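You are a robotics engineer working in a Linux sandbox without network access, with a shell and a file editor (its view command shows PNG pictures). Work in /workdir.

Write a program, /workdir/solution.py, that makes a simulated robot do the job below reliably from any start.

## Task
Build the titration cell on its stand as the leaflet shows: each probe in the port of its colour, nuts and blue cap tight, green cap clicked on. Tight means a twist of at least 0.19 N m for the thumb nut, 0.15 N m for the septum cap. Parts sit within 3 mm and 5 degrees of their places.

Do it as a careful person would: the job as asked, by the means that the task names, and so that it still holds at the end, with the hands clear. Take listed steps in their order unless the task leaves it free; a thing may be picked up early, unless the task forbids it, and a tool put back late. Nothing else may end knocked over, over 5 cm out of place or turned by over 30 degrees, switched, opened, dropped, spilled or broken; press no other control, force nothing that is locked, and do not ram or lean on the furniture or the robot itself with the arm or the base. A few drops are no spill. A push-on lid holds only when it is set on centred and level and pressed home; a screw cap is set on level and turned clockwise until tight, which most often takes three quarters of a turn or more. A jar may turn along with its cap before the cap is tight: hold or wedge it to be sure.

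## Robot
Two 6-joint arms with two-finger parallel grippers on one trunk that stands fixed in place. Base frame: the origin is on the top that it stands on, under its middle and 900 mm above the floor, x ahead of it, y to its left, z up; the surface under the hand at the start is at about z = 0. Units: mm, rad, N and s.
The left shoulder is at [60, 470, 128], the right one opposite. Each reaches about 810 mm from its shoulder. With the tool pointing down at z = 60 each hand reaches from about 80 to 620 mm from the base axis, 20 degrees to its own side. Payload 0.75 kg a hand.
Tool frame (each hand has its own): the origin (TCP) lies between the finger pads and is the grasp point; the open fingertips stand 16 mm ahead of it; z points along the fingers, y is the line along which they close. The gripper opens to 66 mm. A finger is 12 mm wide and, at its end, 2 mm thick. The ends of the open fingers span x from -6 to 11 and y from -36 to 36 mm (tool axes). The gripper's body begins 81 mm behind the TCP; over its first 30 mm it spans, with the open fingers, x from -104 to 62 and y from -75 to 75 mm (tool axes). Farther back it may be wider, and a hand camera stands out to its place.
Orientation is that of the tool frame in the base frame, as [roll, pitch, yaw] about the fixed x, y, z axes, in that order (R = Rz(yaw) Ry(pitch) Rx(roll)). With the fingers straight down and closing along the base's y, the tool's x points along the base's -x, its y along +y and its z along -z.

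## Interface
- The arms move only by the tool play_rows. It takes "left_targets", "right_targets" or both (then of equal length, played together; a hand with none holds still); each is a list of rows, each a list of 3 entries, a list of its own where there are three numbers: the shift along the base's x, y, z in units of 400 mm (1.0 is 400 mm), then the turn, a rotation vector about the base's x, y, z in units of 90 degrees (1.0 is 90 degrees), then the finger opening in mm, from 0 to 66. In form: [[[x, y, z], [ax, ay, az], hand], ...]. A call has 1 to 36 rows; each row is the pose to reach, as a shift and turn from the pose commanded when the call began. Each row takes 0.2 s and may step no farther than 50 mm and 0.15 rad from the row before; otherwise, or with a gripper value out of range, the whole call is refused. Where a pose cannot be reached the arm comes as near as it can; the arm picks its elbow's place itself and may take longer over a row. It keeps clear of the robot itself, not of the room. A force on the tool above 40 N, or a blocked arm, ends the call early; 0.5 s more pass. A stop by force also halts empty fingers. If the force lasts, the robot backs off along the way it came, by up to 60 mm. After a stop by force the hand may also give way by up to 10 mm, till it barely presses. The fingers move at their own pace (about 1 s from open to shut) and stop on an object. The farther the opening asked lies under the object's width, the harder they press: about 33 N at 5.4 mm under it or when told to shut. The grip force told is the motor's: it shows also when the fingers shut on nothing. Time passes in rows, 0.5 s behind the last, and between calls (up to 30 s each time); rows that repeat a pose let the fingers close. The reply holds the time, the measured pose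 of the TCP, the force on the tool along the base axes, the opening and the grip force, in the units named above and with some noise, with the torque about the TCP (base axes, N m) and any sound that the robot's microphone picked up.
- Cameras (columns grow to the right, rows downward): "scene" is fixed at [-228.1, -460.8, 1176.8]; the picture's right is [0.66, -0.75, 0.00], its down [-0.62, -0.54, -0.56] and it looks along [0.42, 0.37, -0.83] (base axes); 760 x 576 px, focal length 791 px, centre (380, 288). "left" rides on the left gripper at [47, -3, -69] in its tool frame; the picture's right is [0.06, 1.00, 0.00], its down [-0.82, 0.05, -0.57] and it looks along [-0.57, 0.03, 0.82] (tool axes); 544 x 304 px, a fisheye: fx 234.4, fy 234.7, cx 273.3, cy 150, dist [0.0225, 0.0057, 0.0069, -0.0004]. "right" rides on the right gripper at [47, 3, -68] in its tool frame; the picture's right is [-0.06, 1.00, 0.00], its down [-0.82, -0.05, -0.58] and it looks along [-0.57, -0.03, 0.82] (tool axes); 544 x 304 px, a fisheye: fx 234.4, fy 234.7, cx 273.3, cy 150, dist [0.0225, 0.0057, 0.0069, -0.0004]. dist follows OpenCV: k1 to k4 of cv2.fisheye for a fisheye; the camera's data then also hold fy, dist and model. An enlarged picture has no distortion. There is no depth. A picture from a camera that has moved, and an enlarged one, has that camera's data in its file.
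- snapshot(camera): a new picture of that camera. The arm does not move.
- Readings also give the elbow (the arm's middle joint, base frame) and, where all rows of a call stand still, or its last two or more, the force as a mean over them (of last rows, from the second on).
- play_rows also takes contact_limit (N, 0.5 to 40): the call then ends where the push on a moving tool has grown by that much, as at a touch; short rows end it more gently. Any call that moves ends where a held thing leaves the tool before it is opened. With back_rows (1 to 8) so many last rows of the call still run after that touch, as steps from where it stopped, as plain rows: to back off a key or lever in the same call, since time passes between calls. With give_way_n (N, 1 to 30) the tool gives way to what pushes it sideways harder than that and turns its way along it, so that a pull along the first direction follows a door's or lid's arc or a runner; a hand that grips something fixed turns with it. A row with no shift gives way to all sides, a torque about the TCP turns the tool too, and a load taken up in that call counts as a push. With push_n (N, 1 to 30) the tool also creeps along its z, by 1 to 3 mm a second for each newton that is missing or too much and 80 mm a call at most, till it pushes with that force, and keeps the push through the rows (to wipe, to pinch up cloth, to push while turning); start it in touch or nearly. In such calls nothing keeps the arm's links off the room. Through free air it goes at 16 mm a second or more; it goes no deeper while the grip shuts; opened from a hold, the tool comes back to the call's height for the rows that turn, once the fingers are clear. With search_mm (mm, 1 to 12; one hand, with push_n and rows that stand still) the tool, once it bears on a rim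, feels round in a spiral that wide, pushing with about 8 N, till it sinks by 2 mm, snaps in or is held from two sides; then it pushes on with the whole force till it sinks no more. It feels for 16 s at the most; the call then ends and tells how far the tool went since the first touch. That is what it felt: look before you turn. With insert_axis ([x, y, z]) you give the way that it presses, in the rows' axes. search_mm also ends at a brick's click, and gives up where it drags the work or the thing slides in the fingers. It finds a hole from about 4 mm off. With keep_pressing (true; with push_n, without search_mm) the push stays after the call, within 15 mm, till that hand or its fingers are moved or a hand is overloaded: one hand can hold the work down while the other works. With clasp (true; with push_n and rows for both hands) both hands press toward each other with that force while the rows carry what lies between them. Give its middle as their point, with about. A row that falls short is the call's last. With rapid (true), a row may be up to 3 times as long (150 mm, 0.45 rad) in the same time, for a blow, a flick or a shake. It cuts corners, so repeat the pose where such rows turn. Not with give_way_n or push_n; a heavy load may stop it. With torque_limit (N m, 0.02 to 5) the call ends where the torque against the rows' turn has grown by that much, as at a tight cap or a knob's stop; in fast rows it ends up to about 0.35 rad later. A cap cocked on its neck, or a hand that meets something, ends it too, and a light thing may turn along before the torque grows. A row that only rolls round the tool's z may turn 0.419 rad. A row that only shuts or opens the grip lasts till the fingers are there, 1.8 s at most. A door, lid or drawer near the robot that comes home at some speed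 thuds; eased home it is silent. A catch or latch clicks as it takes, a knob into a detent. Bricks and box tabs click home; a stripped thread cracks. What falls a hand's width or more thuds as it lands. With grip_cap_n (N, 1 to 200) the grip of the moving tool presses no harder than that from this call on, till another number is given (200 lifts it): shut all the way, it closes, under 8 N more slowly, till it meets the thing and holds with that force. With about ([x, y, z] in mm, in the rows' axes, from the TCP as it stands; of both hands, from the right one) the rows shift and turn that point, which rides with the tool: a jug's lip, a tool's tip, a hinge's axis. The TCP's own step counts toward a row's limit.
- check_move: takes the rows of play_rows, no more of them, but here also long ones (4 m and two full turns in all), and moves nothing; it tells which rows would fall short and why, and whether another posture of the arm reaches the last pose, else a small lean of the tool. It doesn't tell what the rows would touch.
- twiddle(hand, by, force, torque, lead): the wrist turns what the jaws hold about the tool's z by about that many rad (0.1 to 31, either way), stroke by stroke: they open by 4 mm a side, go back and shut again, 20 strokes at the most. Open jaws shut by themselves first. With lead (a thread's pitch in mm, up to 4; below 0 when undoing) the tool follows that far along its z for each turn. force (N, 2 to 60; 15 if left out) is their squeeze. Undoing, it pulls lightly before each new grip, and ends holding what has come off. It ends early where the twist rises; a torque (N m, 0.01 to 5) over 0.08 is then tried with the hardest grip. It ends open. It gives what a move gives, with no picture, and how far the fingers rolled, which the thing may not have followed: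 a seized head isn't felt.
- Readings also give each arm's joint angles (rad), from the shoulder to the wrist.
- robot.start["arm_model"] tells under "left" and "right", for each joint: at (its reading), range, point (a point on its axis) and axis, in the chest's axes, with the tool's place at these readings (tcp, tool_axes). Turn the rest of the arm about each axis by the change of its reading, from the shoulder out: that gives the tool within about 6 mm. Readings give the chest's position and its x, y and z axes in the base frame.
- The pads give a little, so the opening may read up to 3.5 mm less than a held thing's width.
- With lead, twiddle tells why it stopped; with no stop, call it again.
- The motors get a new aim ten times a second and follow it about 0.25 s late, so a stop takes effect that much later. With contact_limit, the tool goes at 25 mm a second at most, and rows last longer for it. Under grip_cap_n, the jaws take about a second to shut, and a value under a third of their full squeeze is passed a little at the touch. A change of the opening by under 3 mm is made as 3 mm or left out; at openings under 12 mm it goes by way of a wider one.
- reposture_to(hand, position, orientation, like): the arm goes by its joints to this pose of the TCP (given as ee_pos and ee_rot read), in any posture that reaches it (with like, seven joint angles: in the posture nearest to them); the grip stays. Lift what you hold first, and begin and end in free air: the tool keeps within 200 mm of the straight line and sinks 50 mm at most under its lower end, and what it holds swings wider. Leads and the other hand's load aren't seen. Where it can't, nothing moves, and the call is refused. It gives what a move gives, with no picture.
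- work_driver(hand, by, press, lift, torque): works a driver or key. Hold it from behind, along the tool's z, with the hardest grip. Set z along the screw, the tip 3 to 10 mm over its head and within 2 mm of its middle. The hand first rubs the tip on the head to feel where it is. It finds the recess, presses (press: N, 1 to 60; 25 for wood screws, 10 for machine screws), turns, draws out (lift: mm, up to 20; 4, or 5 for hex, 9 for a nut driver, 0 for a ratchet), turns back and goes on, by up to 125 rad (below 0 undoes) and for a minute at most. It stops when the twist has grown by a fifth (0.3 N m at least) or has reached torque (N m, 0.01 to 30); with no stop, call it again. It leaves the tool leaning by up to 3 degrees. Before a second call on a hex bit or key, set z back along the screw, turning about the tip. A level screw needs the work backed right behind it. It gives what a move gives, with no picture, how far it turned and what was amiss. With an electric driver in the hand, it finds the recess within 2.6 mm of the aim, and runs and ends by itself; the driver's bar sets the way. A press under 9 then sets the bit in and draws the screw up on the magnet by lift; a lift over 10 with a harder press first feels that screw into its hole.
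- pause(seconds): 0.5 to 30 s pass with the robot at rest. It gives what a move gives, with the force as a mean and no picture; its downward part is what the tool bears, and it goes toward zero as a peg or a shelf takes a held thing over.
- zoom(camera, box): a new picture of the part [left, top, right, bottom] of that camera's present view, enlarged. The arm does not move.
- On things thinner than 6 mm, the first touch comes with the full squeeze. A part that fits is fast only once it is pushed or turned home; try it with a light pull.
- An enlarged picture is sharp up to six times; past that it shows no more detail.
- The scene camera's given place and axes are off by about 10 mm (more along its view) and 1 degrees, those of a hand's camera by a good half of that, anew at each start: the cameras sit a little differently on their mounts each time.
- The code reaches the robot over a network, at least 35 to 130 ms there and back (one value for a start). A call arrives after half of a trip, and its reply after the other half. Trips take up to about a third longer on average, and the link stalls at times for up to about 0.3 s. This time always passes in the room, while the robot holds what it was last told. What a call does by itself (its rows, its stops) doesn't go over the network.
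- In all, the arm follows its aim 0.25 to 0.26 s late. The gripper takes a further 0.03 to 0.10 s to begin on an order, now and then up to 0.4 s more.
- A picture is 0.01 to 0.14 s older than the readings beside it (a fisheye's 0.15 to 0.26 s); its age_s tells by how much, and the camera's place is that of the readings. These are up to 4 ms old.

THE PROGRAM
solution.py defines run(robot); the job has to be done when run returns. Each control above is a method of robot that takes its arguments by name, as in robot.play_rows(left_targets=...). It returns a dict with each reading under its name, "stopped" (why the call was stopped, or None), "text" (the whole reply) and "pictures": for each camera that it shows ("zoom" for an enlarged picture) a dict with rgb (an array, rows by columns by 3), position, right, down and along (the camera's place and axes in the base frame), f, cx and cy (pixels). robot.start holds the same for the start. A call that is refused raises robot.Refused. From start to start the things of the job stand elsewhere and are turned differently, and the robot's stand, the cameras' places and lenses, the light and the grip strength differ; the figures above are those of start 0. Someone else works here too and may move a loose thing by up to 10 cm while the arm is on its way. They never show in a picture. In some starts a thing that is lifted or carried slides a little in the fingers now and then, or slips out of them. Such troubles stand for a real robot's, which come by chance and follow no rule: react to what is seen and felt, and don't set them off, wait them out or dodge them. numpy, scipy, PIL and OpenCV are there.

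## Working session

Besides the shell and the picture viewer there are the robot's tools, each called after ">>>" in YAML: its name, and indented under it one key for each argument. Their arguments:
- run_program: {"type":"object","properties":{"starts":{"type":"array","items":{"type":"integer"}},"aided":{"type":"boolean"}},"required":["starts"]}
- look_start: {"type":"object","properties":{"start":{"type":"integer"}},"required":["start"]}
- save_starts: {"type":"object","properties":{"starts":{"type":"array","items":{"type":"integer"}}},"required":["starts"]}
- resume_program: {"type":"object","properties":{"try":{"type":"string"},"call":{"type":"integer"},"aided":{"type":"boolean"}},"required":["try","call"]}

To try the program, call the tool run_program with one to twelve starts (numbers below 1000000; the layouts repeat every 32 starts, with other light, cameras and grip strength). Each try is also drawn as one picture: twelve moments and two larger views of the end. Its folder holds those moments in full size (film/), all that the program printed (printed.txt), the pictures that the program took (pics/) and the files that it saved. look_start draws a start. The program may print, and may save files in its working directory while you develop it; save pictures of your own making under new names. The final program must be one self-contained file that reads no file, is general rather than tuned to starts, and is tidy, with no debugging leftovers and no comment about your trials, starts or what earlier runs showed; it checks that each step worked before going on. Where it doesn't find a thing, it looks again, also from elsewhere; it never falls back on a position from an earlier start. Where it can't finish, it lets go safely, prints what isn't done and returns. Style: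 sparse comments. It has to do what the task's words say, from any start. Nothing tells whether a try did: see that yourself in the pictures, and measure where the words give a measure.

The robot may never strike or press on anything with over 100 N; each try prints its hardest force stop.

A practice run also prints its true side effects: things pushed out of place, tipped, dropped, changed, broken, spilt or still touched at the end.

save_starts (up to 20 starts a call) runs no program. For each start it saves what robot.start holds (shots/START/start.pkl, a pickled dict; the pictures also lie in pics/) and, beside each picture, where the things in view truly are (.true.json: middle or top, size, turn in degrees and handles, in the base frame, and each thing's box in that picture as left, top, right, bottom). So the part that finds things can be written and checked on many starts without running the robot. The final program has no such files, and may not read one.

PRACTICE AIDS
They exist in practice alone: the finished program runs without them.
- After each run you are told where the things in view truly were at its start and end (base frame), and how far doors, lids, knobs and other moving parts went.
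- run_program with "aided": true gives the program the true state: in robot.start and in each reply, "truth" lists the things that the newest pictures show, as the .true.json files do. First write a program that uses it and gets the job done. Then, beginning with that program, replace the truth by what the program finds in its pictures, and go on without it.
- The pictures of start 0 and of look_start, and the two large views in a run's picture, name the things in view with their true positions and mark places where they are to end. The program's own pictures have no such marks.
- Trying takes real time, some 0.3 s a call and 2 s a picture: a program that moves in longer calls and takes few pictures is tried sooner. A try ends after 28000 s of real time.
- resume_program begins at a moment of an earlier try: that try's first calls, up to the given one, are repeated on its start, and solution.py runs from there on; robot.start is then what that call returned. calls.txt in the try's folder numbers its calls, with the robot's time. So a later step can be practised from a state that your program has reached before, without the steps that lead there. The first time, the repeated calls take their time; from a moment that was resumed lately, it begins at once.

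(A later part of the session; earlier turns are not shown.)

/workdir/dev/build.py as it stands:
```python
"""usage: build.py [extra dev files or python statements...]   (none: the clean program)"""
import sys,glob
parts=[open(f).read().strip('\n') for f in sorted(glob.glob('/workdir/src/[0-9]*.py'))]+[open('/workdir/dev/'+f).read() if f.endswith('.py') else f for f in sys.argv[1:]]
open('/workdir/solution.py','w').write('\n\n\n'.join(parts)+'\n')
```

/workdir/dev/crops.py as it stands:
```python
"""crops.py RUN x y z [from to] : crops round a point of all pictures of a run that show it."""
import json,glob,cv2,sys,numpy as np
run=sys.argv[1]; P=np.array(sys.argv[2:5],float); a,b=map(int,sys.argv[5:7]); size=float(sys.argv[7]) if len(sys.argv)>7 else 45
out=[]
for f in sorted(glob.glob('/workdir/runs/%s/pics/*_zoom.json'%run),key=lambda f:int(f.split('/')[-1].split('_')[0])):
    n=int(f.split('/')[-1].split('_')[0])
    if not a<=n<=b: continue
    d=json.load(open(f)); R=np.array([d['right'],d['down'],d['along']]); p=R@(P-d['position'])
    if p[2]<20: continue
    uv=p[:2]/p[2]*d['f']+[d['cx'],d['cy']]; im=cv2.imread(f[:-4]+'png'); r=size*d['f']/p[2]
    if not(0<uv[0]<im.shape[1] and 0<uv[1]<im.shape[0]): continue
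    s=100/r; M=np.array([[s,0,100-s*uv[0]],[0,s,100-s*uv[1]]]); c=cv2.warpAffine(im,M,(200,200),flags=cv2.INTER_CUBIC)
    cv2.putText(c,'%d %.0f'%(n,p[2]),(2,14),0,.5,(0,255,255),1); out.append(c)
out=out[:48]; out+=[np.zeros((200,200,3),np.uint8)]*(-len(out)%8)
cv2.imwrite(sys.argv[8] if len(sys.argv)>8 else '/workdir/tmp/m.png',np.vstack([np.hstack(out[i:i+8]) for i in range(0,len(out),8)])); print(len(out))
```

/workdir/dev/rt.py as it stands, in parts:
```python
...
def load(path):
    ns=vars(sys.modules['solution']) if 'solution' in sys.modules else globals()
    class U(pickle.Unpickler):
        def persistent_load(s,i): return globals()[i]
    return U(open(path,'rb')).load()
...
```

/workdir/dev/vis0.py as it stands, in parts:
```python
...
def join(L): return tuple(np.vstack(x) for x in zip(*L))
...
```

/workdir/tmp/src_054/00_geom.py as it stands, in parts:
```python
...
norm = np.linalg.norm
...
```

```bash
cd /workdir; python dev/build.py; python -m py_compile solution.py; awk 'length>120' solution.py; cp solution.py tmp/solution_055.py; cp -r src tmp/src_055; cat dev/stack.py | head -40; ls -d runs/0[34]* | tr '\n' ' '; echo; ls runs/*/calls.pkl | wc -l; ls runs/*/calls.pkl | tail -40 | tr '\n' ' '; ls runs/054_start330/film
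```

```text
import pickle,sys,numpy as np
for run in sys.argv[1:]:
    calls=pickle.load(open('/workdir/runs/%s/calls.pkl'%run,'rb')); st={}; last=None; print(run)
    for n,(name,k,rep) in enumerate(calls,1):
        if name not in('zoom','snapshot'): continue
        now={u['name']:np.array(u['centre']) for u in rep.get('truth') or []}
        st.update(now)
        s=st.get('cell stirrer stand')
        if s is None or 'cell stirrer stand' not in now: continue
        o=[]
        for nm,z in(('centring ring',46),('glass titration cell',79),('stirring cross',48),('seal ring',119)):
            o.append('%s(%d,%d)'%(nm[:4],*(now[nm]-s)[:2]) if nm in now and abs(now[nm][2]-z)<2 and np.hypot(*(now[nm]-s)[:2])<15 else '')
        line=(tuple(s[:2]),o)
        if any(o) and (last is None or line[0]!=last[0] or any(a and a!=b for a,b in zip(o,last[1]))):
            print('  ',n,s[:2],*o)
            last=(line[0],[a or b for a,b in zip(o,last[1] if last else o)])
runs/030_start15 runs/031_start15 runs/032_start0 runs/032_start14 runs/032_start15 runs/032_start17 runs/032_start3 runs/032_start4 runs/033_start1 runs/033_start10 runs/033_start11 runs/033_start12 runs/033_start13 runs/033_start15 runs/033_start18 runs/033_start36 runs/033_start5 runs/033_start6 runs/033_start7 runs/033_start9 runs/034_start5 runs/035_start5 runs/036_start11 runs/036_start16 runs/036_start19 runs/036_start2 runs/036_start35 runs/036_start37 runs/036_start42 runs/036_start46 runs/036_start47 runs/036_start49 runs/036_start50 runs/036_start8 runs/037_start64 runs/037_start65 runs/037_start67 runs/037_start68 runs/037_start70 runs/037_start71 runs/037_start73 runs/037_start76 runs/037_start77 runs/037_start79 runs/037_start81 runs/037_start82 runs/038_start100 runs/038_start66 runs/038_start69 runs/038_start72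 runs/038_start74 runs/038_start75 runs/038_start76 runs/038_start78 runs/038_start80 runs/038_start82 runs/038_start83 runs/038_start99 runs/039_start20 runs/039_start21 runs/039_start22 runs/039_start23 runs/039_start24 runs/039_start25 runs/039_start26 runs/039_start27 runs/039_start28 runs/039_start29 runs/039_start30 runs/039_start31 runs/042_start27 runs/043_start116 runs/043_start123 runs/043_start155 runs/043_start20 runs/043_start27 runs/044_start116 runs/044_start148 runs/044_start155 runs/044_start180 runs/044_start187 runs/044_start219 runs/045_start256 runs/045_start257 runs/045_start259 runs/045_start260 runs/045_start261 runs/045_start262 runs/045_start263 runs/045_start265 runs/045_start268 runs/045_start269 runs/045_start276 runs/045_start283 runs/047_start155 runs/047_start262 runs/047_start276 runs/047_start283 runs/048_start276 runs/048_start283 runs/049_start290 runs/049_start294 runs/049_start296 runs/049_start298 runs/049_start299 runs/049_start302 runs/049_start303 runs/049_start304 runs/049_start305 runs/049_start306 runs/049_start307 runs/049_start308 
100
runs/037_start65/calls.pkl runs/037_start67/calls.pkl runs/037_start68/calls.pkl runs/037_start70/calls.pkl runs/037_start71/calls.pkl runs/037_start73/calls.pkl runs/037_start76/calls.pkl runs/037_start77/calls.pkl runs/037_start79/calls.pkl runs/037_start81/calls.pkl runs/037_start82/calls.pkl runs/038_start100/calls.pkl runs/038_start66/calls.pkl runs/038_start69/calls.pkl runs/038_start72/calls.pkl runs/038_start74/calls.pkl runs/038_start75/calls.pkl runs/038_start76/calls.pkl runs/038_start78/calls.pkl runs/038_start80/calls.pkl runs/038_start82/calls.pkl runs/038_start83/calls.pkl runs/038_start99/calls.pkl runs/043_start116/calls.pkl runs/043_start123/calls.pkl runs/043_start155/calls.pkl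 runs/043_start20/calls.pkl runs/043_start27/calls.pkl runs/044_start116/calls.pkl runs/044_start148/calls.pkl runs/044_start155/calls.pkl runs/044_start180/calls.pkl runs/044_start187/calls.pkl runs/044_start219/calls.pkl runs/047_start155/calls.pkl runs/047_start262/calls.pkl runs/047_start276/calls.pkl runs/047_start283/calls.pkl runs/048_start276/calls.pkl runs/048_start283/calls.pkl 00_0s.png
01_56s.png
02_109s.png
03_162s.png
04_252s.png
05_384s.png
06_564s.png
07_670s.png
08_830s.png
09_952s.png
10_1143s.png
11_1283s.png
```

```bash
cd /workdir; cat > dev/bias.py <<'EOF'
import pickle,glob,numpy as np
np.set_printoptions(precision=2,suppress=True,linewidth=160)
rows={}
for f in sorted(glob.glob('/workdir/runs/03[6-8]*/calls.pkl')+glob.glob('/workdir/runs/04*/calls.pkl')):
    try: calls=pickle.load(open(f,'rb'))
    except Exception as e: continue
    got={}; side=None; stand=None; lastside={}
    for name,k,rep in calls:
        if name=='play_rows': side='left' if 'left_targets' in k else 'right'
        if name not in('zoom','snapshot'): continue
        now={u['name']:np.array(u['centre'],float) for u in rep.get('truth') or []}
        s=now.get('cell stirrer stand')
        if s is None: continue
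        if 'cell head' in now and abs(now['cell head'][2]-141)<3 and np.hypot(*(now['cell head']-s)[:2])<20: break
        for nm,z in(('centring ring',46),('glass titration cell',79),('stirring cross',48),('seal ring',119)):
            if nm in now and abs(now[nm][2]-z)<1.5 and np.hypot(*(now[nm]-s)[:2])<8:
                lastside.setdefault(nm,side); got[nm]=(now[nm]-s)[:2],s[:2]
    for nm,(d,s) in got.items():
        h=lastside[nm]; r=s-(60,470 if h=='left' else -470); r/=np.linalg.norm(r)
        rows.setdefault((nm,h),[]).append((*d,d@r,d@(-r[1],r[0]),np.linalg.norm(d),int(f.split('/')[3][:3])))
for k,v in sorted(rows.items()):
    v=np.array(v); print(k,len(v),'mean x,y,rad,tan,dist',v.mean(0)[:5],'sd',v.std(0)[:4],'max',v[:,4].max().round(1))
EOF
timeout 200 python dev/bias.py
```

```text
('centring ring', 'left') 24 mean x,y,rad,tan,dist [ 0.12 -0.21  0.25 -0.03  0.77] sd [0.67 0.64 0.72 0.58] max 1.4
('centring ring', 'right') 12 mean x,y,rad,tan,dist [ 0.42 -0.33  0.23 -0.48  0.77] sd [0.64 0.47 0.55 0.58] max 1.4
('glass titration cell', 'left') 26 mean x,y,rad,tan,dist [ 0.35 -0.58  0.68 -0.07  1.43] sd [1.14 0.88 1.03 1.  ] max 2.2
('glass titration cell', 'right') 10 mean x,y,rad,tan,dist [ 1.2  -0.5   0.79 -0.96  1.63] sd [0.98 0.5  0.95 0.67] max 2.2
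('seal ring', 'left') 26 mean x,y,rad,tan,dist [ 0.31 -0.31  0.42  0.06  1.36] sd [1.17 0.87 1.   1.07] max 3.2
('seal ring', 'right') 9 mean x,y,rad,tan,dist [ 0.44 -0.11  0.41 -0.21  0.71] sd [0.83 0.31 0.78 0.43] max 2.0
('stirring cross', 'left') 21 mean x,y,rad,tan,dist [ 0.19 -0.57  0.57 -0.19  1.87] sd [1.3  1.43 1.5  1.21] max 3.0
('stirring cross', 'right') 14 mean x,y,rad,tan,dist [ 0.29 -0.29  0.2  -0.16  1.68] sd [1.44 1.03 1.21 1.32] max 3.2
```

>>> run_program:
  starts: [331,332,333,334,335,336,337,338,339,340,341,342]

```text
start 331: the program ran to its end; ended at 1378 s after 771 calls; force stops 0; side effects: none; picture: runs/056_start331/film.png
truly, at the start (base frame, mm): cell stirrer stand middle [182.0, 206.0, 77.0], turned -92.0 degrees; centring ring middle [222.0, 445.0, 8.0], turned 9.0 degrees; glass titration cell middle [363.0, 233.0, 41.0], turned 21.0 degrees; stirring cross middle [109.0, 62.0, 6.0], turned 124.0 degrees; seal ring middle [158.0, 601.0, 6.0], turned 90.0 degrees; cell head middle [432.0, 601.0, 16.0], turned -148.0 degrees; rubber septum middle [454.0, -141.0, 7.0], turned -138.0 degrees; drying tube middle [382.0, -8.0, 101.0], turned -91.0 degrees; platinum electrode middle [381.0, -108.0, 67.0], turned -91.0 degrees; dosing tip middle [381.0, -58.0, 63.0], turned -91.0 degrees; drain tube middle [383.0, 42.0, 63.0], turned -91.0 degrees; thumb nut middle [234.0, 84.0, 13.0], turned 79.0 degrees; thumb nut middle [240.0, -231.0, 9.0], turned -123.0 degrees; thumb nut middle [55.0, -82.0, 9.0], turned -84.0 degrees; septum cap middle [119.0, -142.0, 11.0], turned -170.0 degrees; vent cap middle [452.0, -190.0, 10.0], turned -32.0 degrees
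truly, at the end (base frame, mm): cell stirrer stand middle [247.0, 214.0, 77.0], turned -91.0 degrees; centring ring middle [248.0, 213.0, 46.0], turned -24.0 degrees; glass titration cell middle [249.0, 213.0, 79.0], turned 4.0 degrees; stirring cross middle [248.0, 213.0, 48.0], turned 89.0 degrees; cell head middle [259.0, 214.0, 141.0], turned -92.0 degrees; rubber septum middle [247.0, 214.0, 157.0], turned -96.0 degrees; drying tube middle [268.0, 235.0, 166.0], turned -79.0 degrees; platinum electrode middle [267.0, 193.0, 132.0], turned -77.0 degrees; dosing tip middle [227.0, 236.0, 128.0], turned -92.0 degrees; drain tube middle [225.0, 193.0, 128.0], turned -34.0 degrees; thumb nut middle [313.0, 213.0, 148.0], turned -172.0 degrees; thumb nut middle [213.0, 158.0, 147.0], turned -12.0 degrees; thumb nut middle [216.0, 272.0, 148.0], turned 106.0 degrees; septum cap middle [247.0, 214.0, 156.0], turned -94.0 degrees; vent cap middle [268.0, 235.0, 207.0], turned 8.0 degrees
The cell is built.

start 332: the program ran to its end; ended at 1323 s after 720 calls; force stops 0; side effects: none; picture: runs/056_start332/film.png
truly, at the start (base frame, mm): cell stirrer stand middle [279.0, 44.0, 77.0], turned -80.0 degrees; centring ring middle [366.0, 289.0, 8.0], turned 55.0 degrees; glass titration cell middle [89.0, 126.0, 41.0], turned -66.0 degrees; stirring cross middle [450.0, 181.0, 6.0], turned 27.0 degrees; seal ring middle [239.0, 475.0, 6.0], turned 92.0 degrees; cell head middle [567.0, 393.0, 16.0], turned 2.0 degrees; rubber septum middle [194.0, -191.0, 7.0], turned -180.0 degrees; drying tube middle [427.0, -165.0, 101.0], turned -90.0 degrees; platinum electrode middle [428.0, -265.0, 67.0], turned -90.0 degrees; dosing tip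 middle [427.0, -215.0, 63.0], turned -90.0 degrees; drain tube middle [427.0, -115.0, 63.0], turned -90.0 degrees; thumb nut middle [263.0, -92.0, 13.0], turned 63.0 degrees; thumb nut middle [381.0, -144.0, 13.0], turned -78.0 degrees; thumb nut middle [205.0, -277.0, 9.0], turned -50.0 degrees; septum cap middle [384.0, -407.0, 11.0], turned -121.0 degrees; vent cap middle [483.0, 10.0, 10.0], turned 167.0 degrees
truly, at the end (base frame, mm): cell stirrer stand middle [279.0, 45.0, 77.0], turned -80.0 degrees; centring ring middle [280.0, 45.0, 46.0], turned 31.0 degrees; glass titration cell middle [279.0, 45.0, 79.0], turned -12.0 degrees; stirring cross middle [279.0, 47.0, 48.0], turned -19.0 degrees; seal ring middle [279.0, 46.0, 119.0], turned 50.0 degrees; cell head middle [292.0, 47.0, 141.0], turned -80.0 degrees; rubber septum middle [280.0, 45.0, 157.0], turned -167.0 degrees; drying tube middle [297.0, 69.0, 166.0], turned -66.0 degrees; platinum electrode middle [304.0, 28.0, 132.0], turned -33.0 degrees; dosing tip middle [255.0, 62.0, 128.0], turned -3.0 degrees; drain tube middle [262.0, 20.0, 128.0], turned -64.0 degrees; thumb nut middle [344.0, 57.0, 148.0], turned 81.0 degrees; thumb nut middle [236.0, 96.0, 148.0], turned 101.0 degrees; thumb nut middle [257.0, -17.0, 147.0], turned -172.0 degrees; septum cap middle [279.0, 45.0, 156.0], turned -84.0 degrees; vent cap middle [297.0, 69.0, 207.0], turned 146.0 degrees
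The cell is built.

start 333: the program ran to its end; ended at 1120 s after 663 calls; force stops 0; side effects: none; picture: runs/056_start333/film.png
truly, at the start (base frame, mm): cell stirrer stand middle [255.0, 203.0, 77.0], turned 90.0 degrees; centring ring middle [429.0, 346.0, 8.0], turned 116.0 degrees; glass titration cell middle [273.0, 374.0, 41.0], turned 173.0 degrees; stirring cross middle [414.0, 26.0, 8.0], turned -98.0 degrees; seal ring middle [233.0, 522.0, 6.0], turned -103.0 degrees; cell head middle [413.0, 529.0, 16.0], turned 76.0 degrees; rubber septum middle [483.0, 87.0, 7.0], turned 133.0 degrees; drying tube middle [370.0, -20.0, 101.0], turned -90.0 degrees; platinum electrode middle [370.0, -120.0, 67.0], turned -90.0 degrees; dosing tip middle [370.0, -70.0, 63.0], turned -90.0 degrees; drain tube middle [370.0, 30.0, 63.0], turned -90.0 degrees; thumb nut middle [487.0, 153.0, 9.0], turned 66.0 degrees; thumb nut middle [164.0, -180.0, 9.0], turned 114.0 degrees; thumb nut middle [116.0, 84.0, 9.0], turned 84.0 degrees; septum cap middle [474.0, 215.0, 11.0], turned -164.0 degrees; vent cap middle [129.0, -78.0, 10.0], turned 93.0 degrees
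truly, at the end (base frame, mm): cell stirrer stand middle [254.0, 204.0, 77.0], turned 89.0 degrees; centring ring middle [254.0, 204.0, 46.0], turned 126.0 degrees; glass titration cell middle [254.0, 203.0, 79.0], turned 149.0 degrees; stirring cross middle [253.0, 204.0, 48.0], turned -59.0 degrees; seal ring middle [255.0, 204.0, 119.0], turned -174.0 degrees; cell head middle [242.0, 204.0, 141.0], turned 89.0 degrees; rubber septum middle [254.0, 205.0, 157.0], turned 132.0 degrees; drying tube middle [233.0, 183.0, 166.0], turned -90.0 degrees; platinum electrode middle [233.0, 226.0, 132.0], turned -75.0 degrees; dosing tip middle [275.0, 183.0, 128.0], turned -46.0 degrees; thumb nut middle [287.0, 146.0, 148.0], turned 120.0 degrees; thumb nut middle [288.0, 261.0, 147.0], turned 5.0 degrees; thumb nut middle [188.0, 205.0, 148.0], turned -64.0 degrees; septum cap middle [254.0, 204.0, 156.0], turned 174.0 degrees; vent cap middle [233.0, 184.0, 207.0], turned -176.0 degrees
The cell is built.

start 334: the program ran to its end; ended at 1366 s after 751 calls; force stops 0; side effects: none; picture: runs/056_start334/film.png
truly, at the start (base frame, mm): cell stirrer stand middle [321.0, 176.0, 77.0], turned -68.0 degrees; centring ring middle [437.0, 347.0, 8.0], turned -90.0 degrees; glass titration cell middle [101.0, 228.0, 41.0], turned 155.0 degrees; stirring cross middle [505.0, -5.0, 6.0], turned -17.0 degrees; seal ring middle [251.0, 469.0, 6.0], turned 71.0 degrees; cell head middle [425.0, 501.0, 16.0], turned -101.0 degrees; rubber septum middle [507.0, -217.0, 7.0], turned -33.0 degrees; drying tube middle [420.0, -70.0, 101.0], turned -90.0 degrees; platinum electrode middle [420.0, -170.0, 67.0], turned -90.0 degrees; dosing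 tip middle [420.0, -120.0, 63.0], turned -90.0 degrees; drain tube middle [420.0, -20.0, 63.0], turned -90.0 degrees; thumb nut middle [460.0, 76.0, 9.0], turned -7.0 degrees; thumb nut middle [410.0, 41.0, 9.0], turned 175.0 degrees; thumb nut middle [195.0, -128.0, 9.0], turned 3.0 degrees; septum cap middle [174.0, 7.0, 11.0], turned 161.0 degrees; vent cap middle [403.0, -263.0, 10.0], turned -137.0 degrees
truly, at the end (base frame, mm): cell stirrer stand middle [321.0, 178.0, 77.0], turned -67.0 degrees; centring ring middle [321.0, 177.0, 46.0], turned -113.0 degrees; glass titration cell middle [321.0, 177.0, 79.0], turned -156.0 degrees; stirring cross middle [320.0, 178.0, 48.0], turned 172.0 degrees; seal ring middle [320.0, 177.0, 119.0], turned 33.0 degrees; cell head middle [333.0, 183.0, 141.0], turned -67.0 degrees; drying tube middle [332.0, 206.0, 166.0], turned -81.0 degrees; platinum electrode middle [349.0, 167.0, 132.0], turned -67.0 degrees; dosing tip middle [293.0, 190.0, 128.0], turned -53.0 degrees; drain tube middle [310.0, 151.0, 128.0], turned -128.0 degrees; thumb nut middle [382.0, 204.0, 148.0], turned 58.0 degrees; thumb nut middle [269.0, 218.0, 148.0], turned -149.0 degrees; thumb nut middle [313.0, 113.0, 147.0], turned -60.0 degrees; septum cap middle [321.0, 178.0, 156.0], turned -161.0 degrees; vent cap middle [332.0, 206.0, 207.0], turned -52.0 degrees
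The cell is built.

start 335: the program ran to its end; ended at 1224 s after 616 calls; force stops 0; side effects: none; picture: runs/056_start335/film.png
truly, at the start (base frame, mm): cell stirrer stand middle [730.0, -148.0, 77.0], turned -104.0 degrees; centring ring middle [428.0, -310.0, 8.0], turned -75.0 degrees; glass titration cell middle [390.0, -162.0, 41.0], turned 54.0 degrees; stirring cross middle [621.0, 217.0, 9.0], turned 142.0 degrees; seal ring middle [678.0, -441.0, 6.0], turned -108.0 degrees; cell head middle [470.0, -523.0, 16.0], turned -146.0 degrees; rubber septum middle [584.0, -138.0, 7.0], turned -115.0 degrees; drying tube middle [416.0, 117.0, 101.0], turned 87.0 degrees; platinum electrode middle [421.0, 217.0, 67.0], turned 87.0 degrees; dosing tip middle [418.0, 167.0, 63.0], turned 87.0 degrees; drain tube middle [414.0, 67.0, 63.0], turned 87.0 degrees; thumb nut middle [556.0, 342.0, 9.0], turned 84.0 degrees; thumb nut middle [505.0, 253.0, 13.0], turned -43.0 degrees; thumb nut middle [656.0, 125.0, 9.0], turned -2.0 degrees; septum cap middle [471.0, 154.0, 15.0], turned 5.0 degrees; vent cap middle [448.0, 336.0, 10.0], turned 79.0 degrees
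truly, at the end (base frame, mm): cell stirrer stand middle [473.0, -276.0, 77.0], turned -125.0 degrees; centring ring middle [474.0, -275.0, 46.0], turned -82.0 degrees; glass titration cell middle [299.0, -625.0, 45.0], turned 4.0 degrees; stirring cross middle [621.0, 217.0, 9.0], turned 142.0 degrees; seal ring middle [678.0, -441.0, 6.0], turned -108.0 degrees; cell head middle [470.0, -523.0, 16.0], turned -146.0 degrees; rubber septum middle [369.0, -65.0, 7.0], turned -99.0 degrees; drying tube middle [416.0, 117.0, 101.0], turned 87.0 degrees; platinum electrode middle [421.0, 217.0, 67.0], turned 87.0 degrees; dosing tip middle [418.0, 167.0, 63.0], turned 87.0 degrees; drain tube middle [414.0, 67.0, 63.0], turned 87.0 degrees; thumb nut middle [556.0, 342.0, 9.0], turned 84.0 degrees; thumb nut middle [505.0, 253.0, 13.0], turned -43.0 degrees; thumb nut middle [656.0, 125.0, 9.0], turned -2.0 degrees; septum cap middle [471.0, 154.0, 15.0], turned 5.0 degrees; vent cap middle [448.0, 336.0, 10.0], turned 79.0 degrees
Stopped: the glass cannot be found
Not done: glass, cross, seal ring, head, nut, nut, nut, septum, blue cap, drain tube, dosing tip, electrode, drying tube, green cap

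start 336: the program ran to its end; ended at 1265 s after 732 calls; force stops 0; side effects: none; picture: runs/056_start336/film.png
truly, at the start (base frame, mm): cell stirrer stand middle [255.0, 161.0, 77.0], turned 11.0 degrees; centring ring middle [438.0, 244.0, 8.0], turned 121.0 degrees; glass titration cell middle [70.0, 235.0, 41.0], turned -102.0 degrees; stirring cross middle [293.0, -264.0, 6.0], turned 160.0 degrees; seal ring middle [232.0, 458.0, 6.0], turned -85.0 degrees; cell head middle [447.0, 546.0, 16.0], turned -36.0 degrees; rubber septum middle [487.0, 138.0, 7.0], turned -157.0 degrees; drying tube middle [379.0, -62.0, 101.0], turned -91.0 degrees; platinum electrode middle [377.0, -162.0, 67.0], turned -91.0 degrees; dosing tip middle [378.0, -112.0, 63.0], turned -91.0 degrees; drain tube middle [380.0, -12.0, 63.0], turned -91.0 degrees; thumb nut middle [490.0, 87.0, 9.0], turned 165.0 degrees; thumb nut middle [507.0, -48.0, 9.0], turned -34.0 degrees; thumb nut middle [234.0, 7.0, 13.0], turned -136.0 degrees; septum cap middle [211.0, -106.0, 15.0], turned 63.0 degrees; vent cap middle [200.0, -58.0, 14.0], turned -177.0 degrees
truly, at the end (base frame, mm): cell stirrer stand middle [254.0, 162.0, 77.0], turned 10.0 degrees; centring ring middle [255.0, 162.0, 46.0], turned 65.0 degrees; stirring cross middle [256.0, 161.0, 48.0], turned 69.0 degrees; seal ring middle [255.0, 161.0, 119.0], turned -158.0 degrees; cell head middle [252.0, 174.0, 141.0], turned 10.0 degrees; rubber septum middle [255.0, 162.0, 157.0], turned -177.0 degrees; drying tube middle [230.0, 180.0, 166.0], turned -94.0 degrees; platinum electrode middle [271.0, 187.0, 132.0], turned -174.0 degrees; dosing tip middle [237.0, 138.0, 128.0],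 turned -33.0 degrees; drain tube middle [279.0, 146.0, 128.0], turned -80.0 degrees; thumb nut middle [204.0, 119.0, 148.0], turned -137.0 degrees; thumb nut middle [317.0, 140.0, 147.0], turned 155.0 degrees; thumb nut middle [242.0, 227.0, 148.0], turned -98.0 degrees; septum cap middle [254.0, 162.0, 156.0], turned 62.0 degrees; vent cap middle [230.0, 179.0, 207.0], turned -150.0 degrees
The cell is built.

start 337: the program ran to its end; ended at 1662 s after 940 calls; force stops 0; side effects: none; picture: runs/056_start337/film.png
truly, at the start (base frame, mm): cell stirrer stand middle [646.0, 14.0, 77.0], turned 2.0 degrees; centring ring middle [390.0, -155.0, 8.0], turned -38.0 degrees; glass titration cell middle [724.0, -181.0, 41.0], turned 43.0 degrees; stirring cross middle [397.0, -1.0, 6.0], turned 56.0 degrees; seal ring middle [692.0, -382.0, 6.0], turned -107.0 degrees; cell head middle [406.0, -414.0, 16.0], turned -41.0 degrees; rubber septum middle [534.0, 336.0, 11.0], turned 38.0 degrees; drying tube middle [430.0, 220.0, 101.0], turned 90.0 degrees; platinum electrode middle [430.0, 320.0, 67.0], turned 90.0 degrees; dosing tip middle [430.0, 270.0, 63.0], turned 90.0 degrees; drain tube middle [430.0, 170.0, 63.0], turned 90.0 degrees; thumb nut middle [221.0, 225.0, 9.0], turned 45.0 degrees; thumb nut middle [459.0, -11.0, 9.0], turned -65.0 degrees; thumb nut middle [511.0, 125.0, 13.0], turned -103.0 degrees; septum cap middle [568.0, 472.0, 11.0], turned -162.0 degrees; vent cap middle [315.0, 326.0, 10.0], turned -88.0 degrees
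truly, at the end (base frame, mm): cell stirrer stand middle [414.0, -194.0, 77.0], turned 15.0 degrees; centring ring middle [414.0, -194.0, 46.0], turned -40.0 degrees; glass titration cell middle [414.0, -195.0, 79.0], turned 173.0 degrees; stirring cross middle [414.0, -195.0, 48.0], turned -17.0 degrees; seal ring middle [414.0, -195.0, 119.0], turned -78.0 degrees; cell head middle [411.0, -181.0, 141.0], turned 15.0 degrees; rubber septum middle [414.0, -194.0, 157.0], turned -6.0 degrees; drying tube middle [388.0, -178.0, 166.0], turned 73.0 degrees; platinum electrode middle [429.0, -168.0, 132.0], turned 74.0 degrees; dosing tip middle [399.0, -219.0, 128.0], turned 10.0 degrees; drain tube middle [440.0, -208.0, 128.0], turned 15.0 degrees; thumb nut middle [477.0, -211.0, 147.0], turned -77.0 degrees; thumb nut middle [367.0, -240.0, 148.0], turned -26.0 degrees; thumb nut middle [397.0, -130.0, 148.0], turned 73.0 degrees; septum cap middle [414.0, -193.0, 156.0], turned 105.0 degrees; vent cap middle [388.0, -178.0, 207.0], turned -119.0 degrees
The cell is built.

start 338: the program ran to its end; ended at 1300 s after 740 calls; force stops 0; side effects: none; picture: runs/056_start338/film.png
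truly, at the start (base frame, mm): cell stirrer stand middle [220.0, 151.0, 77.0], turned -93.0 degrees; centring ring middle [419.0, 231.0, 8.0], turned 74.0 degrees; glass titration cell middle [268.0, 328.0, 41.0], turned 58.0 degrees; stirring cross middle [19.0, -86.0, 6.0], turned 88.0 degrees; seal ring middle [234.0, 527.0, 6.0], turned -9.0 degrees; cell head middle [528.0, 464.0, 16.0], turned -136.0 degrees; rubber septum middle [448.0, -16.0, 7.0], turned 140.0 degrees; drying tube middle [370.0, -70.0, 101.0], turned -90.0 degrees; platinum electrode middle [370.0, -170.0, 67.0], turned -90.0 degrees; dosing tip middle [370.0, -120.0, 63.0], turned -90.0 degrees; drain tube middle [370.0, -20.0, 63.0], turned -90.0 degrees; thumb nut middle [402.0, 124.0, 9.0], turned -10.0 degrees; thumb nut middle [98.0, -72.0, 9.0], turned -58.0 degrees; thumb nut middle [101.0, -205.0, 9.0], turned 151.0 degrees; septum cap middle [304.0, -143.0, 15.0], turned -116.0 degrees; vent cap middle [238.0, -192.0, 14.0], turned -27.0 degrees
truly, at the end (base frame, mm): cell stirrer stand middle [221.0, 153.0, 77.0], turned -93.0 degrees; centring ring middle [220.0, 152.0, 46.0], turned 40.0 degrees; glass titration cell middle [220.0, 152.0, 79.0], turned 28.0 degrees; stirring cross middle [220.0, 154.0, 48.0], turned 57.0 degrees; seal ring middle [221.0, 152.0, 119.0], turned -103.0 degrees; cell head middle [234.0, 152.0, 141.0], turned -93.0 degrees; rubber septum middle [222.0, 153.0, 157.0], turned 167.0 degrees; drying tube middle [244.0, 172.0, 166.0], turned -91.0 degrees; platinum electrode middle [242.0, 130.0, 132.0], turned -48.0 degrees; dosing tip middle [202.0, 175.0, 128.0], turned -93.0 degrees; drain tube middle [199.0, 133.0, 128.0], turned -170.0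 degrees; thumb nut middle [287.0, 149.0, 148.0], turned -28.0 degrees; thumb nut middle [191.0, 211.0, 148.0], turned 105.0 degrees; thumb nut middle [186.0, 97.0, 147.0], turned -101.0 degrees; septum cap middle [222.0, 152.0, 156.0], turned -158.0 degrees; vent cap middle [244.0, 172.0, 207.0], turned 3.0 degrees
The cell is built.

start 339: the program ran to its end; ended at 1405 s after 816 calls; force stops 0; side effects: none; picture: runs/056_start339/film.png
truly, at the start (base frame, mm): cell stirrer stand middle [201.0, -23.0, 77.0], turned -108.0 degrees; centring ring middle [438.0, 129.0, 8.0], turned 100.0 degrees; glass titration cell middle [183.0, 157.0, 41.0], turned 68.0 degrees; stirring cross middle [506.0, -256.0, 6.0], turned -8.0 degrees; seal ring middle [171.0, 338.0, 6.0], turned 25.0 degrees; cell head middle [353.0, 340.0, 16.0], turned -80.0 degrees; rubber septum middle [384.0, -208.0, 11.0], turned 117.0 degrees; drying tube middle [428.0, -254.0, 101.0], turned -88.0 degrees; platinum electrode middle [431.0, -354.0, 67.0], turned -88.0 degrees; dosing tip middle [429.0, -304.0, 63.0], turned -88.0 degrees; drain tube middle [426.0, -204.0, 63.0], turned -88.0 degrees; thumb nut middle [566.0, -423.0, 9.0], turned 23.0 degrees; thumb nut middle [107.0, -166.0, 9.0], turned -65.0 degrees; thumb nut middle [442.0, -160.0, 13.0], turned 90.0 degrees; septum cap middle [328.0, -410.0, 14.0], turned 134.0 degrees; vent cap middle [55.0, -293.0, 10.0], turned -63.0 degrees
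truly, at the end (base frame, mm): cell stirrer stand middle [241.0, -32.0, 77.0], turned -108.0 degrees; centring ring middle [241.0, -31.0, 46.0], turned 76.0 degrees; glass titration cell middle [241.0, -31.0, 79.0], turned -52.0 degrees; seal ring middle [242.0, -31.0, 119.0], turned 13.0 degrees; cell head middle [253.0, -36.0, 141.0], turned -109.0 degrees; rubber septum middle [241.0, -32.0, 157.0], turned -168.0 degrees; drying tube middle [268.0, -18.0, 166.0], turned -49.0 degrees; platinum electrode middle [254.0, -59.0, 132.0], turned -3.0 degrees; dosing tip middle [228.0, -5.0, 128.0], turned -1.0 degrees; drain tube middle [215.0, -45.0, 128.0], turned -79.0 degrees; thumb nut middle [192.0, -76.0, 147.0], turned -132.0 degrees; thumb nut middle [304.0, -53.0, 148.0], turned -50.0 degrees; septum cap middle [241.0, -32.0, 156.0], turned -137.0 degrees; vent cap middle [268.0, -18.0, 207.0], turned 157.0 degrees
The cell is built.

start 340: the program ran to its end; ended at 1816 s after 1026 calls; force stops 1, the hardest at 44 N; side effects: none; picture: runs/056_start340/film.png
truly, at the start (base frame, mm): cell stirrer stand middle [639.0, -119.0, 77.0], turned -84.0 degrees; centring ring middle [459.0, -245.0, 8.0], turned -71.0 degrees; glass titration cell middle [613.0, -282.0, 41.0], turned 92.0 degrees; stirring cross middle [490.0, -37.0, 6.0], turned -131.0 degrees; seal ring middle [699.0, -452.0, 6.0], turned 45.0 degrees; cell head middle [302.0, -422.0, 16.0], turned -134.0 degrees; rubber septum middle [412.0, 10.0, 8.0], turned -17.0 degrees; drying tube middle [430.0, 120.0, 101.0], turned 90.0 degrees; platinum electrode middle [430.0, 220.0, 67.0], turned 90.0 degrees; dosing tip middle [430.0, 170.0, 63.0], turned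 90.0 degrees; drain tube middle [430.0, 70.0, 63.0], turned 90.0 degrees; thumb nut middle [601.0, 325.0, 9.0], turned 57.0 degrees; thumb nut middle [479.0, -141.0, 9.0], turned 14.0 degrees; thumb nut middle [604.0, 130.0, 13.0], turned -76.0 degrees; septum cap middle [364.0, 156.0, 11.0], turned 133.0 degrees; vent cap middle [503.0, 157.0, 14.0], turned -29.0 degrees
truly, at the end (base frame, mm): cell stirrer stand middle [461.0, -254.0, 77.0], turned -124.0 degrees; centring ring middle [461.0, -256.0, 46.0], turned -79.0 degrees; glass titration cell middle [462.0, -255.0, 79.0], turned 170.0 degrees; stirring cross middle [463.0, -258.0, 48.0], turned -95.0 degrees; seal ring middle [463.0, -255.0, 119.0], turned 70.0 degrees; cell head middle [471.0, -262.0, 141.0], turned -124.0 degrees; rubber septum middle [460.0, -255.0, 157.0], turned -53.0 degrees; drying tube middle [490.0, -250.0, 166.0], turned 71.0 degrees; platinum electrode middle [466.0, -284.0, 132.0], turned 71.0 degrees; dosing tip middle [455.0, -225.0, 128.0], turned -23.0 degrees; drain tube middle [431.0, -260.0, 128.0], turned 72.0 degrees; thumb nut middle [401.0, -283.0, 147.0], turned 180.0 degrees; thumb nut middle [515.0, -292.0, 148.0], turned 77.0 degrees; thumb nut middle [466.0, -189.0, 148.0], turned -56.0 degrees; septum cap middle [461.0, -255.0, 156.0], turned 58.0 degrees; vent cap middle [489.0, -250.0, 207.0], turned -17.0 degrees
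The cell is built.

start 341: the program ran to its end; ended at 1678 s after 949 calls; force stops 0; side effects: none; picture: runs/056_start341/film.png
truly, at the start (base frame, mm): cell stirrer stand middle [443.0, -107.0, 77.0], turned 175.0 degrees; centring ring middle [461.0, -299.0, 8.0], turned 77.0 degrees; glass titration cell middle [693.0, -264.0, 41.0], turned -129.0 degrees; stirring cross middle [377.0, 32.0, 6.0], turned 103.0 degrees; seal ring middle [618.0, -441.0, 6.0], turned -109.0 degrees; cell head middle [365.0, -458.0, 16.0], turned -29.0 degrees; rubber septum middle [589.0, -238.0, 7.0], turned -128.0 degrees; drying tube middle [430.0, 120.0, 101.0], turned 90.0 degrees; platinum electrode middle [430.0, 220.0, 67.0], turned 90.0 degrees; dosing tip middle [430.0, 170.0, 63.0], turned 90.0 degrees; drain tube middle [430.0, 70.0, 63.0], turned 90.0 degrees; thumb nut middle [705.0, 221.0, 9.0], turned 78.0 degrees; thumb nut middle [360.0, 284.0, 9.0], turned 172.0 degrees; thumb nut middle [704.0, 322.0, 9.0], turned 116.0 degrees; septum cap middle [594.0, 75.0, 15.0], turned 43.0 degrees; vent cap middle [367.0, 157.0, 10.0], turned -57.0 degrees
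truly, at the end (base frame, mm): cell stirrer stand middle [410.0, -216.0, 77.0], turned 165.0 degrees; centring ring middle [410.0, -216.0, 46.0], turned 132.0 degrees; glass titration cell middle [411.0, -215.0, 79.0], turned -115.0 degrees; stirring cross middle [410.0, -216.0, 48.0], turned 16.0 degrees; seal ring middle [412.0, -215.0, 119.0], turned -72.0 degrees; cell head middle [406.0, -228.0, 141.0], turned 165.0 degrees; drying tube middle [424.0, -242.0, 166.0], turned 60.0 degrees; platinum electrode middle [383.0, -231.0, 132.0], turned 62.0 degrees; dosing tip middle [435.0, -201.0, 128.0], turned 56.0 degrees; drain tube middle [395.0, -190.0, 128.0], turned 169.0 degrees; thumb nut middle [474.0, -199.0, 148.0], turned 84.0 degrees; thumb nut middle [392.0, -279.0, 148.0], turned 152.0 degrees; thumb nut middle [363.0, -169.0, 147.0], turned -56.0 degrees; septum cap middle [409.0, -216.0, 156.0], turned -30.0 degrees; vent cap middle [424.0, -242.0, 207.0], turned -132.0 degrees
The cell is built.

start 342: the program ran to its end; ended at 1586 s after 869 calls; force stops 0; side effects: none; picture: runs/056_start342/film.png
truly, at the start (base frame, mm): cell stirrer stand middle [519.0, -97.0, 77.0], turned 90.0 degrees; centring ring middle [389.0, -249.0, 8.0], turned -127.0 degrees; glass titration cell middle [691.0, -260.0, 41.0], turned -65.0 degrees; stirring cross middle [351.0, -50.0, 6.0], turned 103.0 degrees; seal ring middle [711.0, -406.0, 6.0], turned 152.0 degrees; cell head middle [448.0, -520.0, 16.0], turned -106.0 degrees; rubber septum middle [465.0, 317.0, 7.0], turned -178.0 degrees; drying tube middle [430.0, 120.0, 101.0], turned 90.0 degrees; platinum electrode middle [430.0, 220.0, 67.0], turned 90.0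 degrees; dosing tip middle [430.0, 170.0, 63.0], turned 90.0 degrees; drain tube middle [430.0, 70.0, 63.0], turned 90.0 degrees; thumb nut middle [373.0, -138.0, 9.0], turned -36.0 degrees; thumb nut middle [314.0, 190.0, 9.0], turned 107.0 degrees; thumb nut middle [352.0, 26.0, 9.0], turned -176.0 degrees; septum cap middle [656.0, 169.0, 11.0], turned -175.0 degrees; vent cap middle [363.0, 98.0, 10.0], turned 89.0 degrees
truly, at the end (base frame, mm): cell stirrer stand middle [449.0, -301.0, 77.0], turned 34.0 degrees; centring ring middle [450.0, -300.0, 46.0], turned -120.0 degrees; glass titration cell middle [451.0, -300.0, 79.0], turned -61.0 degrees; stirring cross middle [449.0, -299.0, 48.0], turned 5.0 degrees; seal ring middle [450.0, -301.0, 119.0], turned -173.0 degrees; cell head middle [442.0, -291.0, 141.0], turned 34.0 degrees; rubber septum middle [449.0, -301.0, 157.0], turned 112.0 degrees; drying tube middle [420.0, -296.0, 166.0], turned 50.0 degrees; platinum electrode middle [454.0, -272.0, 132.0], turned -30.0 degrees; dosing tip middle [443.0, -331.0, 128.0], turned 20.0 degrees; drain tube middle [478.0, -306.0, 128.0], turned 50.0 degrees; thumb nut middle [412.0, -247.0, 148.0], turned 0.0 degrees; thumb nut middle [515.0, -296.0, 147.0], turned -61.0 degrees; thumb nut middle [421.0, -361.0, 148.0], turned 162.0 degrees; septum cap middle [449.0, -301.0, 156.0], turned 115.0 degrees; vent cap middle [420.0, -296.0, 207.0], turned 169.0 degrees
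The cell is built.
```

```bash
cd /workdir; python dev/crops.py 056_start335 299 -625 45 0 9999 130 tmp/m.png; python - <<'EOF'
import json,glob,numpy as np,os
fs=sorted(glob.glob('runs/056_start335/pics/*.json'),key=lambda f:int(f.split('/')[-1].split('_')[0]))
o=[]
for f in fs:
    d=json.load(open(f)); p=np.array(d['position'])
    if p[2]<700: o.append('%s:%d,%d,%d'%(os.path.basename(f).split('_')[0],*p))
print(' '.join(o[:150]))
EOF
ls -la --time-style=full-iso runs/056*/film.png | awk '{print $7,$9}'
```

```text
48
000:245,196,344 000:298,-71,293 016:294,540,383 018:437,417,361 021:288,253,385 024:344,223,375 027:172,110,383 030:195,221,381 037:292,-539,382 040:433,-435,373 043:284,-259,385 046:344,-231,375 048:176,-114,381 051:197,-221,378 058:369,-305,163 060:372,-303,110 069:234,-422,160 074:327,-167,205 076:327,-165,178 085:241,-513,200 087:241,-512,167 091:242,-512,149 099:525,-177,144 101:524,-176,86 108:319,-119,138 110:319,-118,99 113:319,-119,79 123:589,-257,144 125:606,-245,114 135:494,-282,141 138:517,-266,171 140:529,-261,141 150:425,-304,169 153:425,-303,172 155:437,-296,141 165:336,-347,172 169:221,-424,151 171:219,-426,100 178:404,-271,252 180:406,-271,156 183:407,-270,139 193:404,-269,252 196:212,-584,202 198:213,-584,175 209:324,-551,365 211:458,-470,389 213:342,-247,380 217:219,-229,395 219:160,-129,384 229:152,87,403 231:367,223,386 233:157,246,395 236:287,244,389 239:418,423,381 241:294,533,368 245:225,-622,192 246:225,-622,192 247:225,-622,192 251:283,-511,369 254:292,-274,383 256:442,-388,397 258:341,-234,382 260:170,-103,379 266:235,-633,201 267:235,-633,201 268:235,-633,201 273:327,-581,365 275:453,-441,386 277:281,-239,395 280:174,-246,366 283:362,-238,397 285:173,-97,396 290:218,-618,178 291:218,-618,178 292:218,-618,178 296:279,-515,396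 299:428,-440,378 301:296,-247,393 303:342,-235,372 306:193,-171,394 309:174,-107,398 315:225,-621,192 316:225,-621,192 317:225,-621,192 321:264,-512,368 323:447,-424,366 325:263,-283,382 328:213,-201,394 332:327,-228,379 334:228,-128,385 339:239,-633,203 340:239,-633,203 341:239,-633,203 345:317,-543,367 347:416,-436,387 350:270,-302,391 353:223,-211,368 356:331,-215,375 358:165,-114,391 363:213,-611,168 364:213,-611,167 365:213,-611,167 370:272,-498,369 372:426,-475,367 374:282,-263,377 376:339,-212,365 379:196,-174,389 382:147,-86,386 388:219,-615,178 389:219,-615,178 390:219,-615,178 395:292,-568,390 397:447,-469,397 399:268,-256,400 402:159,-239,373 404:370,-261,362 407:159,-93,398 416:145,107,384 418:329,187,391 421:191,195,393 425:278,294,398 427:456,486,368 429:309,569,368 434:227,-624,193 435:227,-624,193 436:227,-624,193 440:306,-548,365 442:441,-423,381 444:264,-269,392 446:363,-261,377 449:175,-230,386 451:190,-108,402 456:213,-612,167 457:213,-612,167 458:213,-612,167 462:311,-507,388 464:450,-454,381 466:264,-284,391 469:184,-241,396 472:356,-246,383 474:135,-77,390 483:180,127,403 485:331,202,371 488:201,203,379 492:268,268,373 494:415,412,366 496:299,507,387 505:315,-568,385 507:418,-439,364 509:300,-263,374
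00:00:00.000000000 runs/056_start331/film.png
00:00:00.000000000 runs/056_start332/film.png
00:00:00.000000000 runs/056_start333/film.png
00:00:00.000000000 runs/056_start334/film.png
00:00:00.000000000 runs/056_start335/film.png
00:00:00.000000000 runs/056_start336/film.png
00:00:00.000000000 runs/056_start337/film.png
00:00:00.000000000 runs/056_start338/film.png
00:00:00.000000000 runs/056_start339/film.png
00:00:00.000000000 runs/056_start340/film.png
00:00:00.000000000 runs/056_start341/film.png
00:00:00.000000000 runs/056_start342/film.png
```

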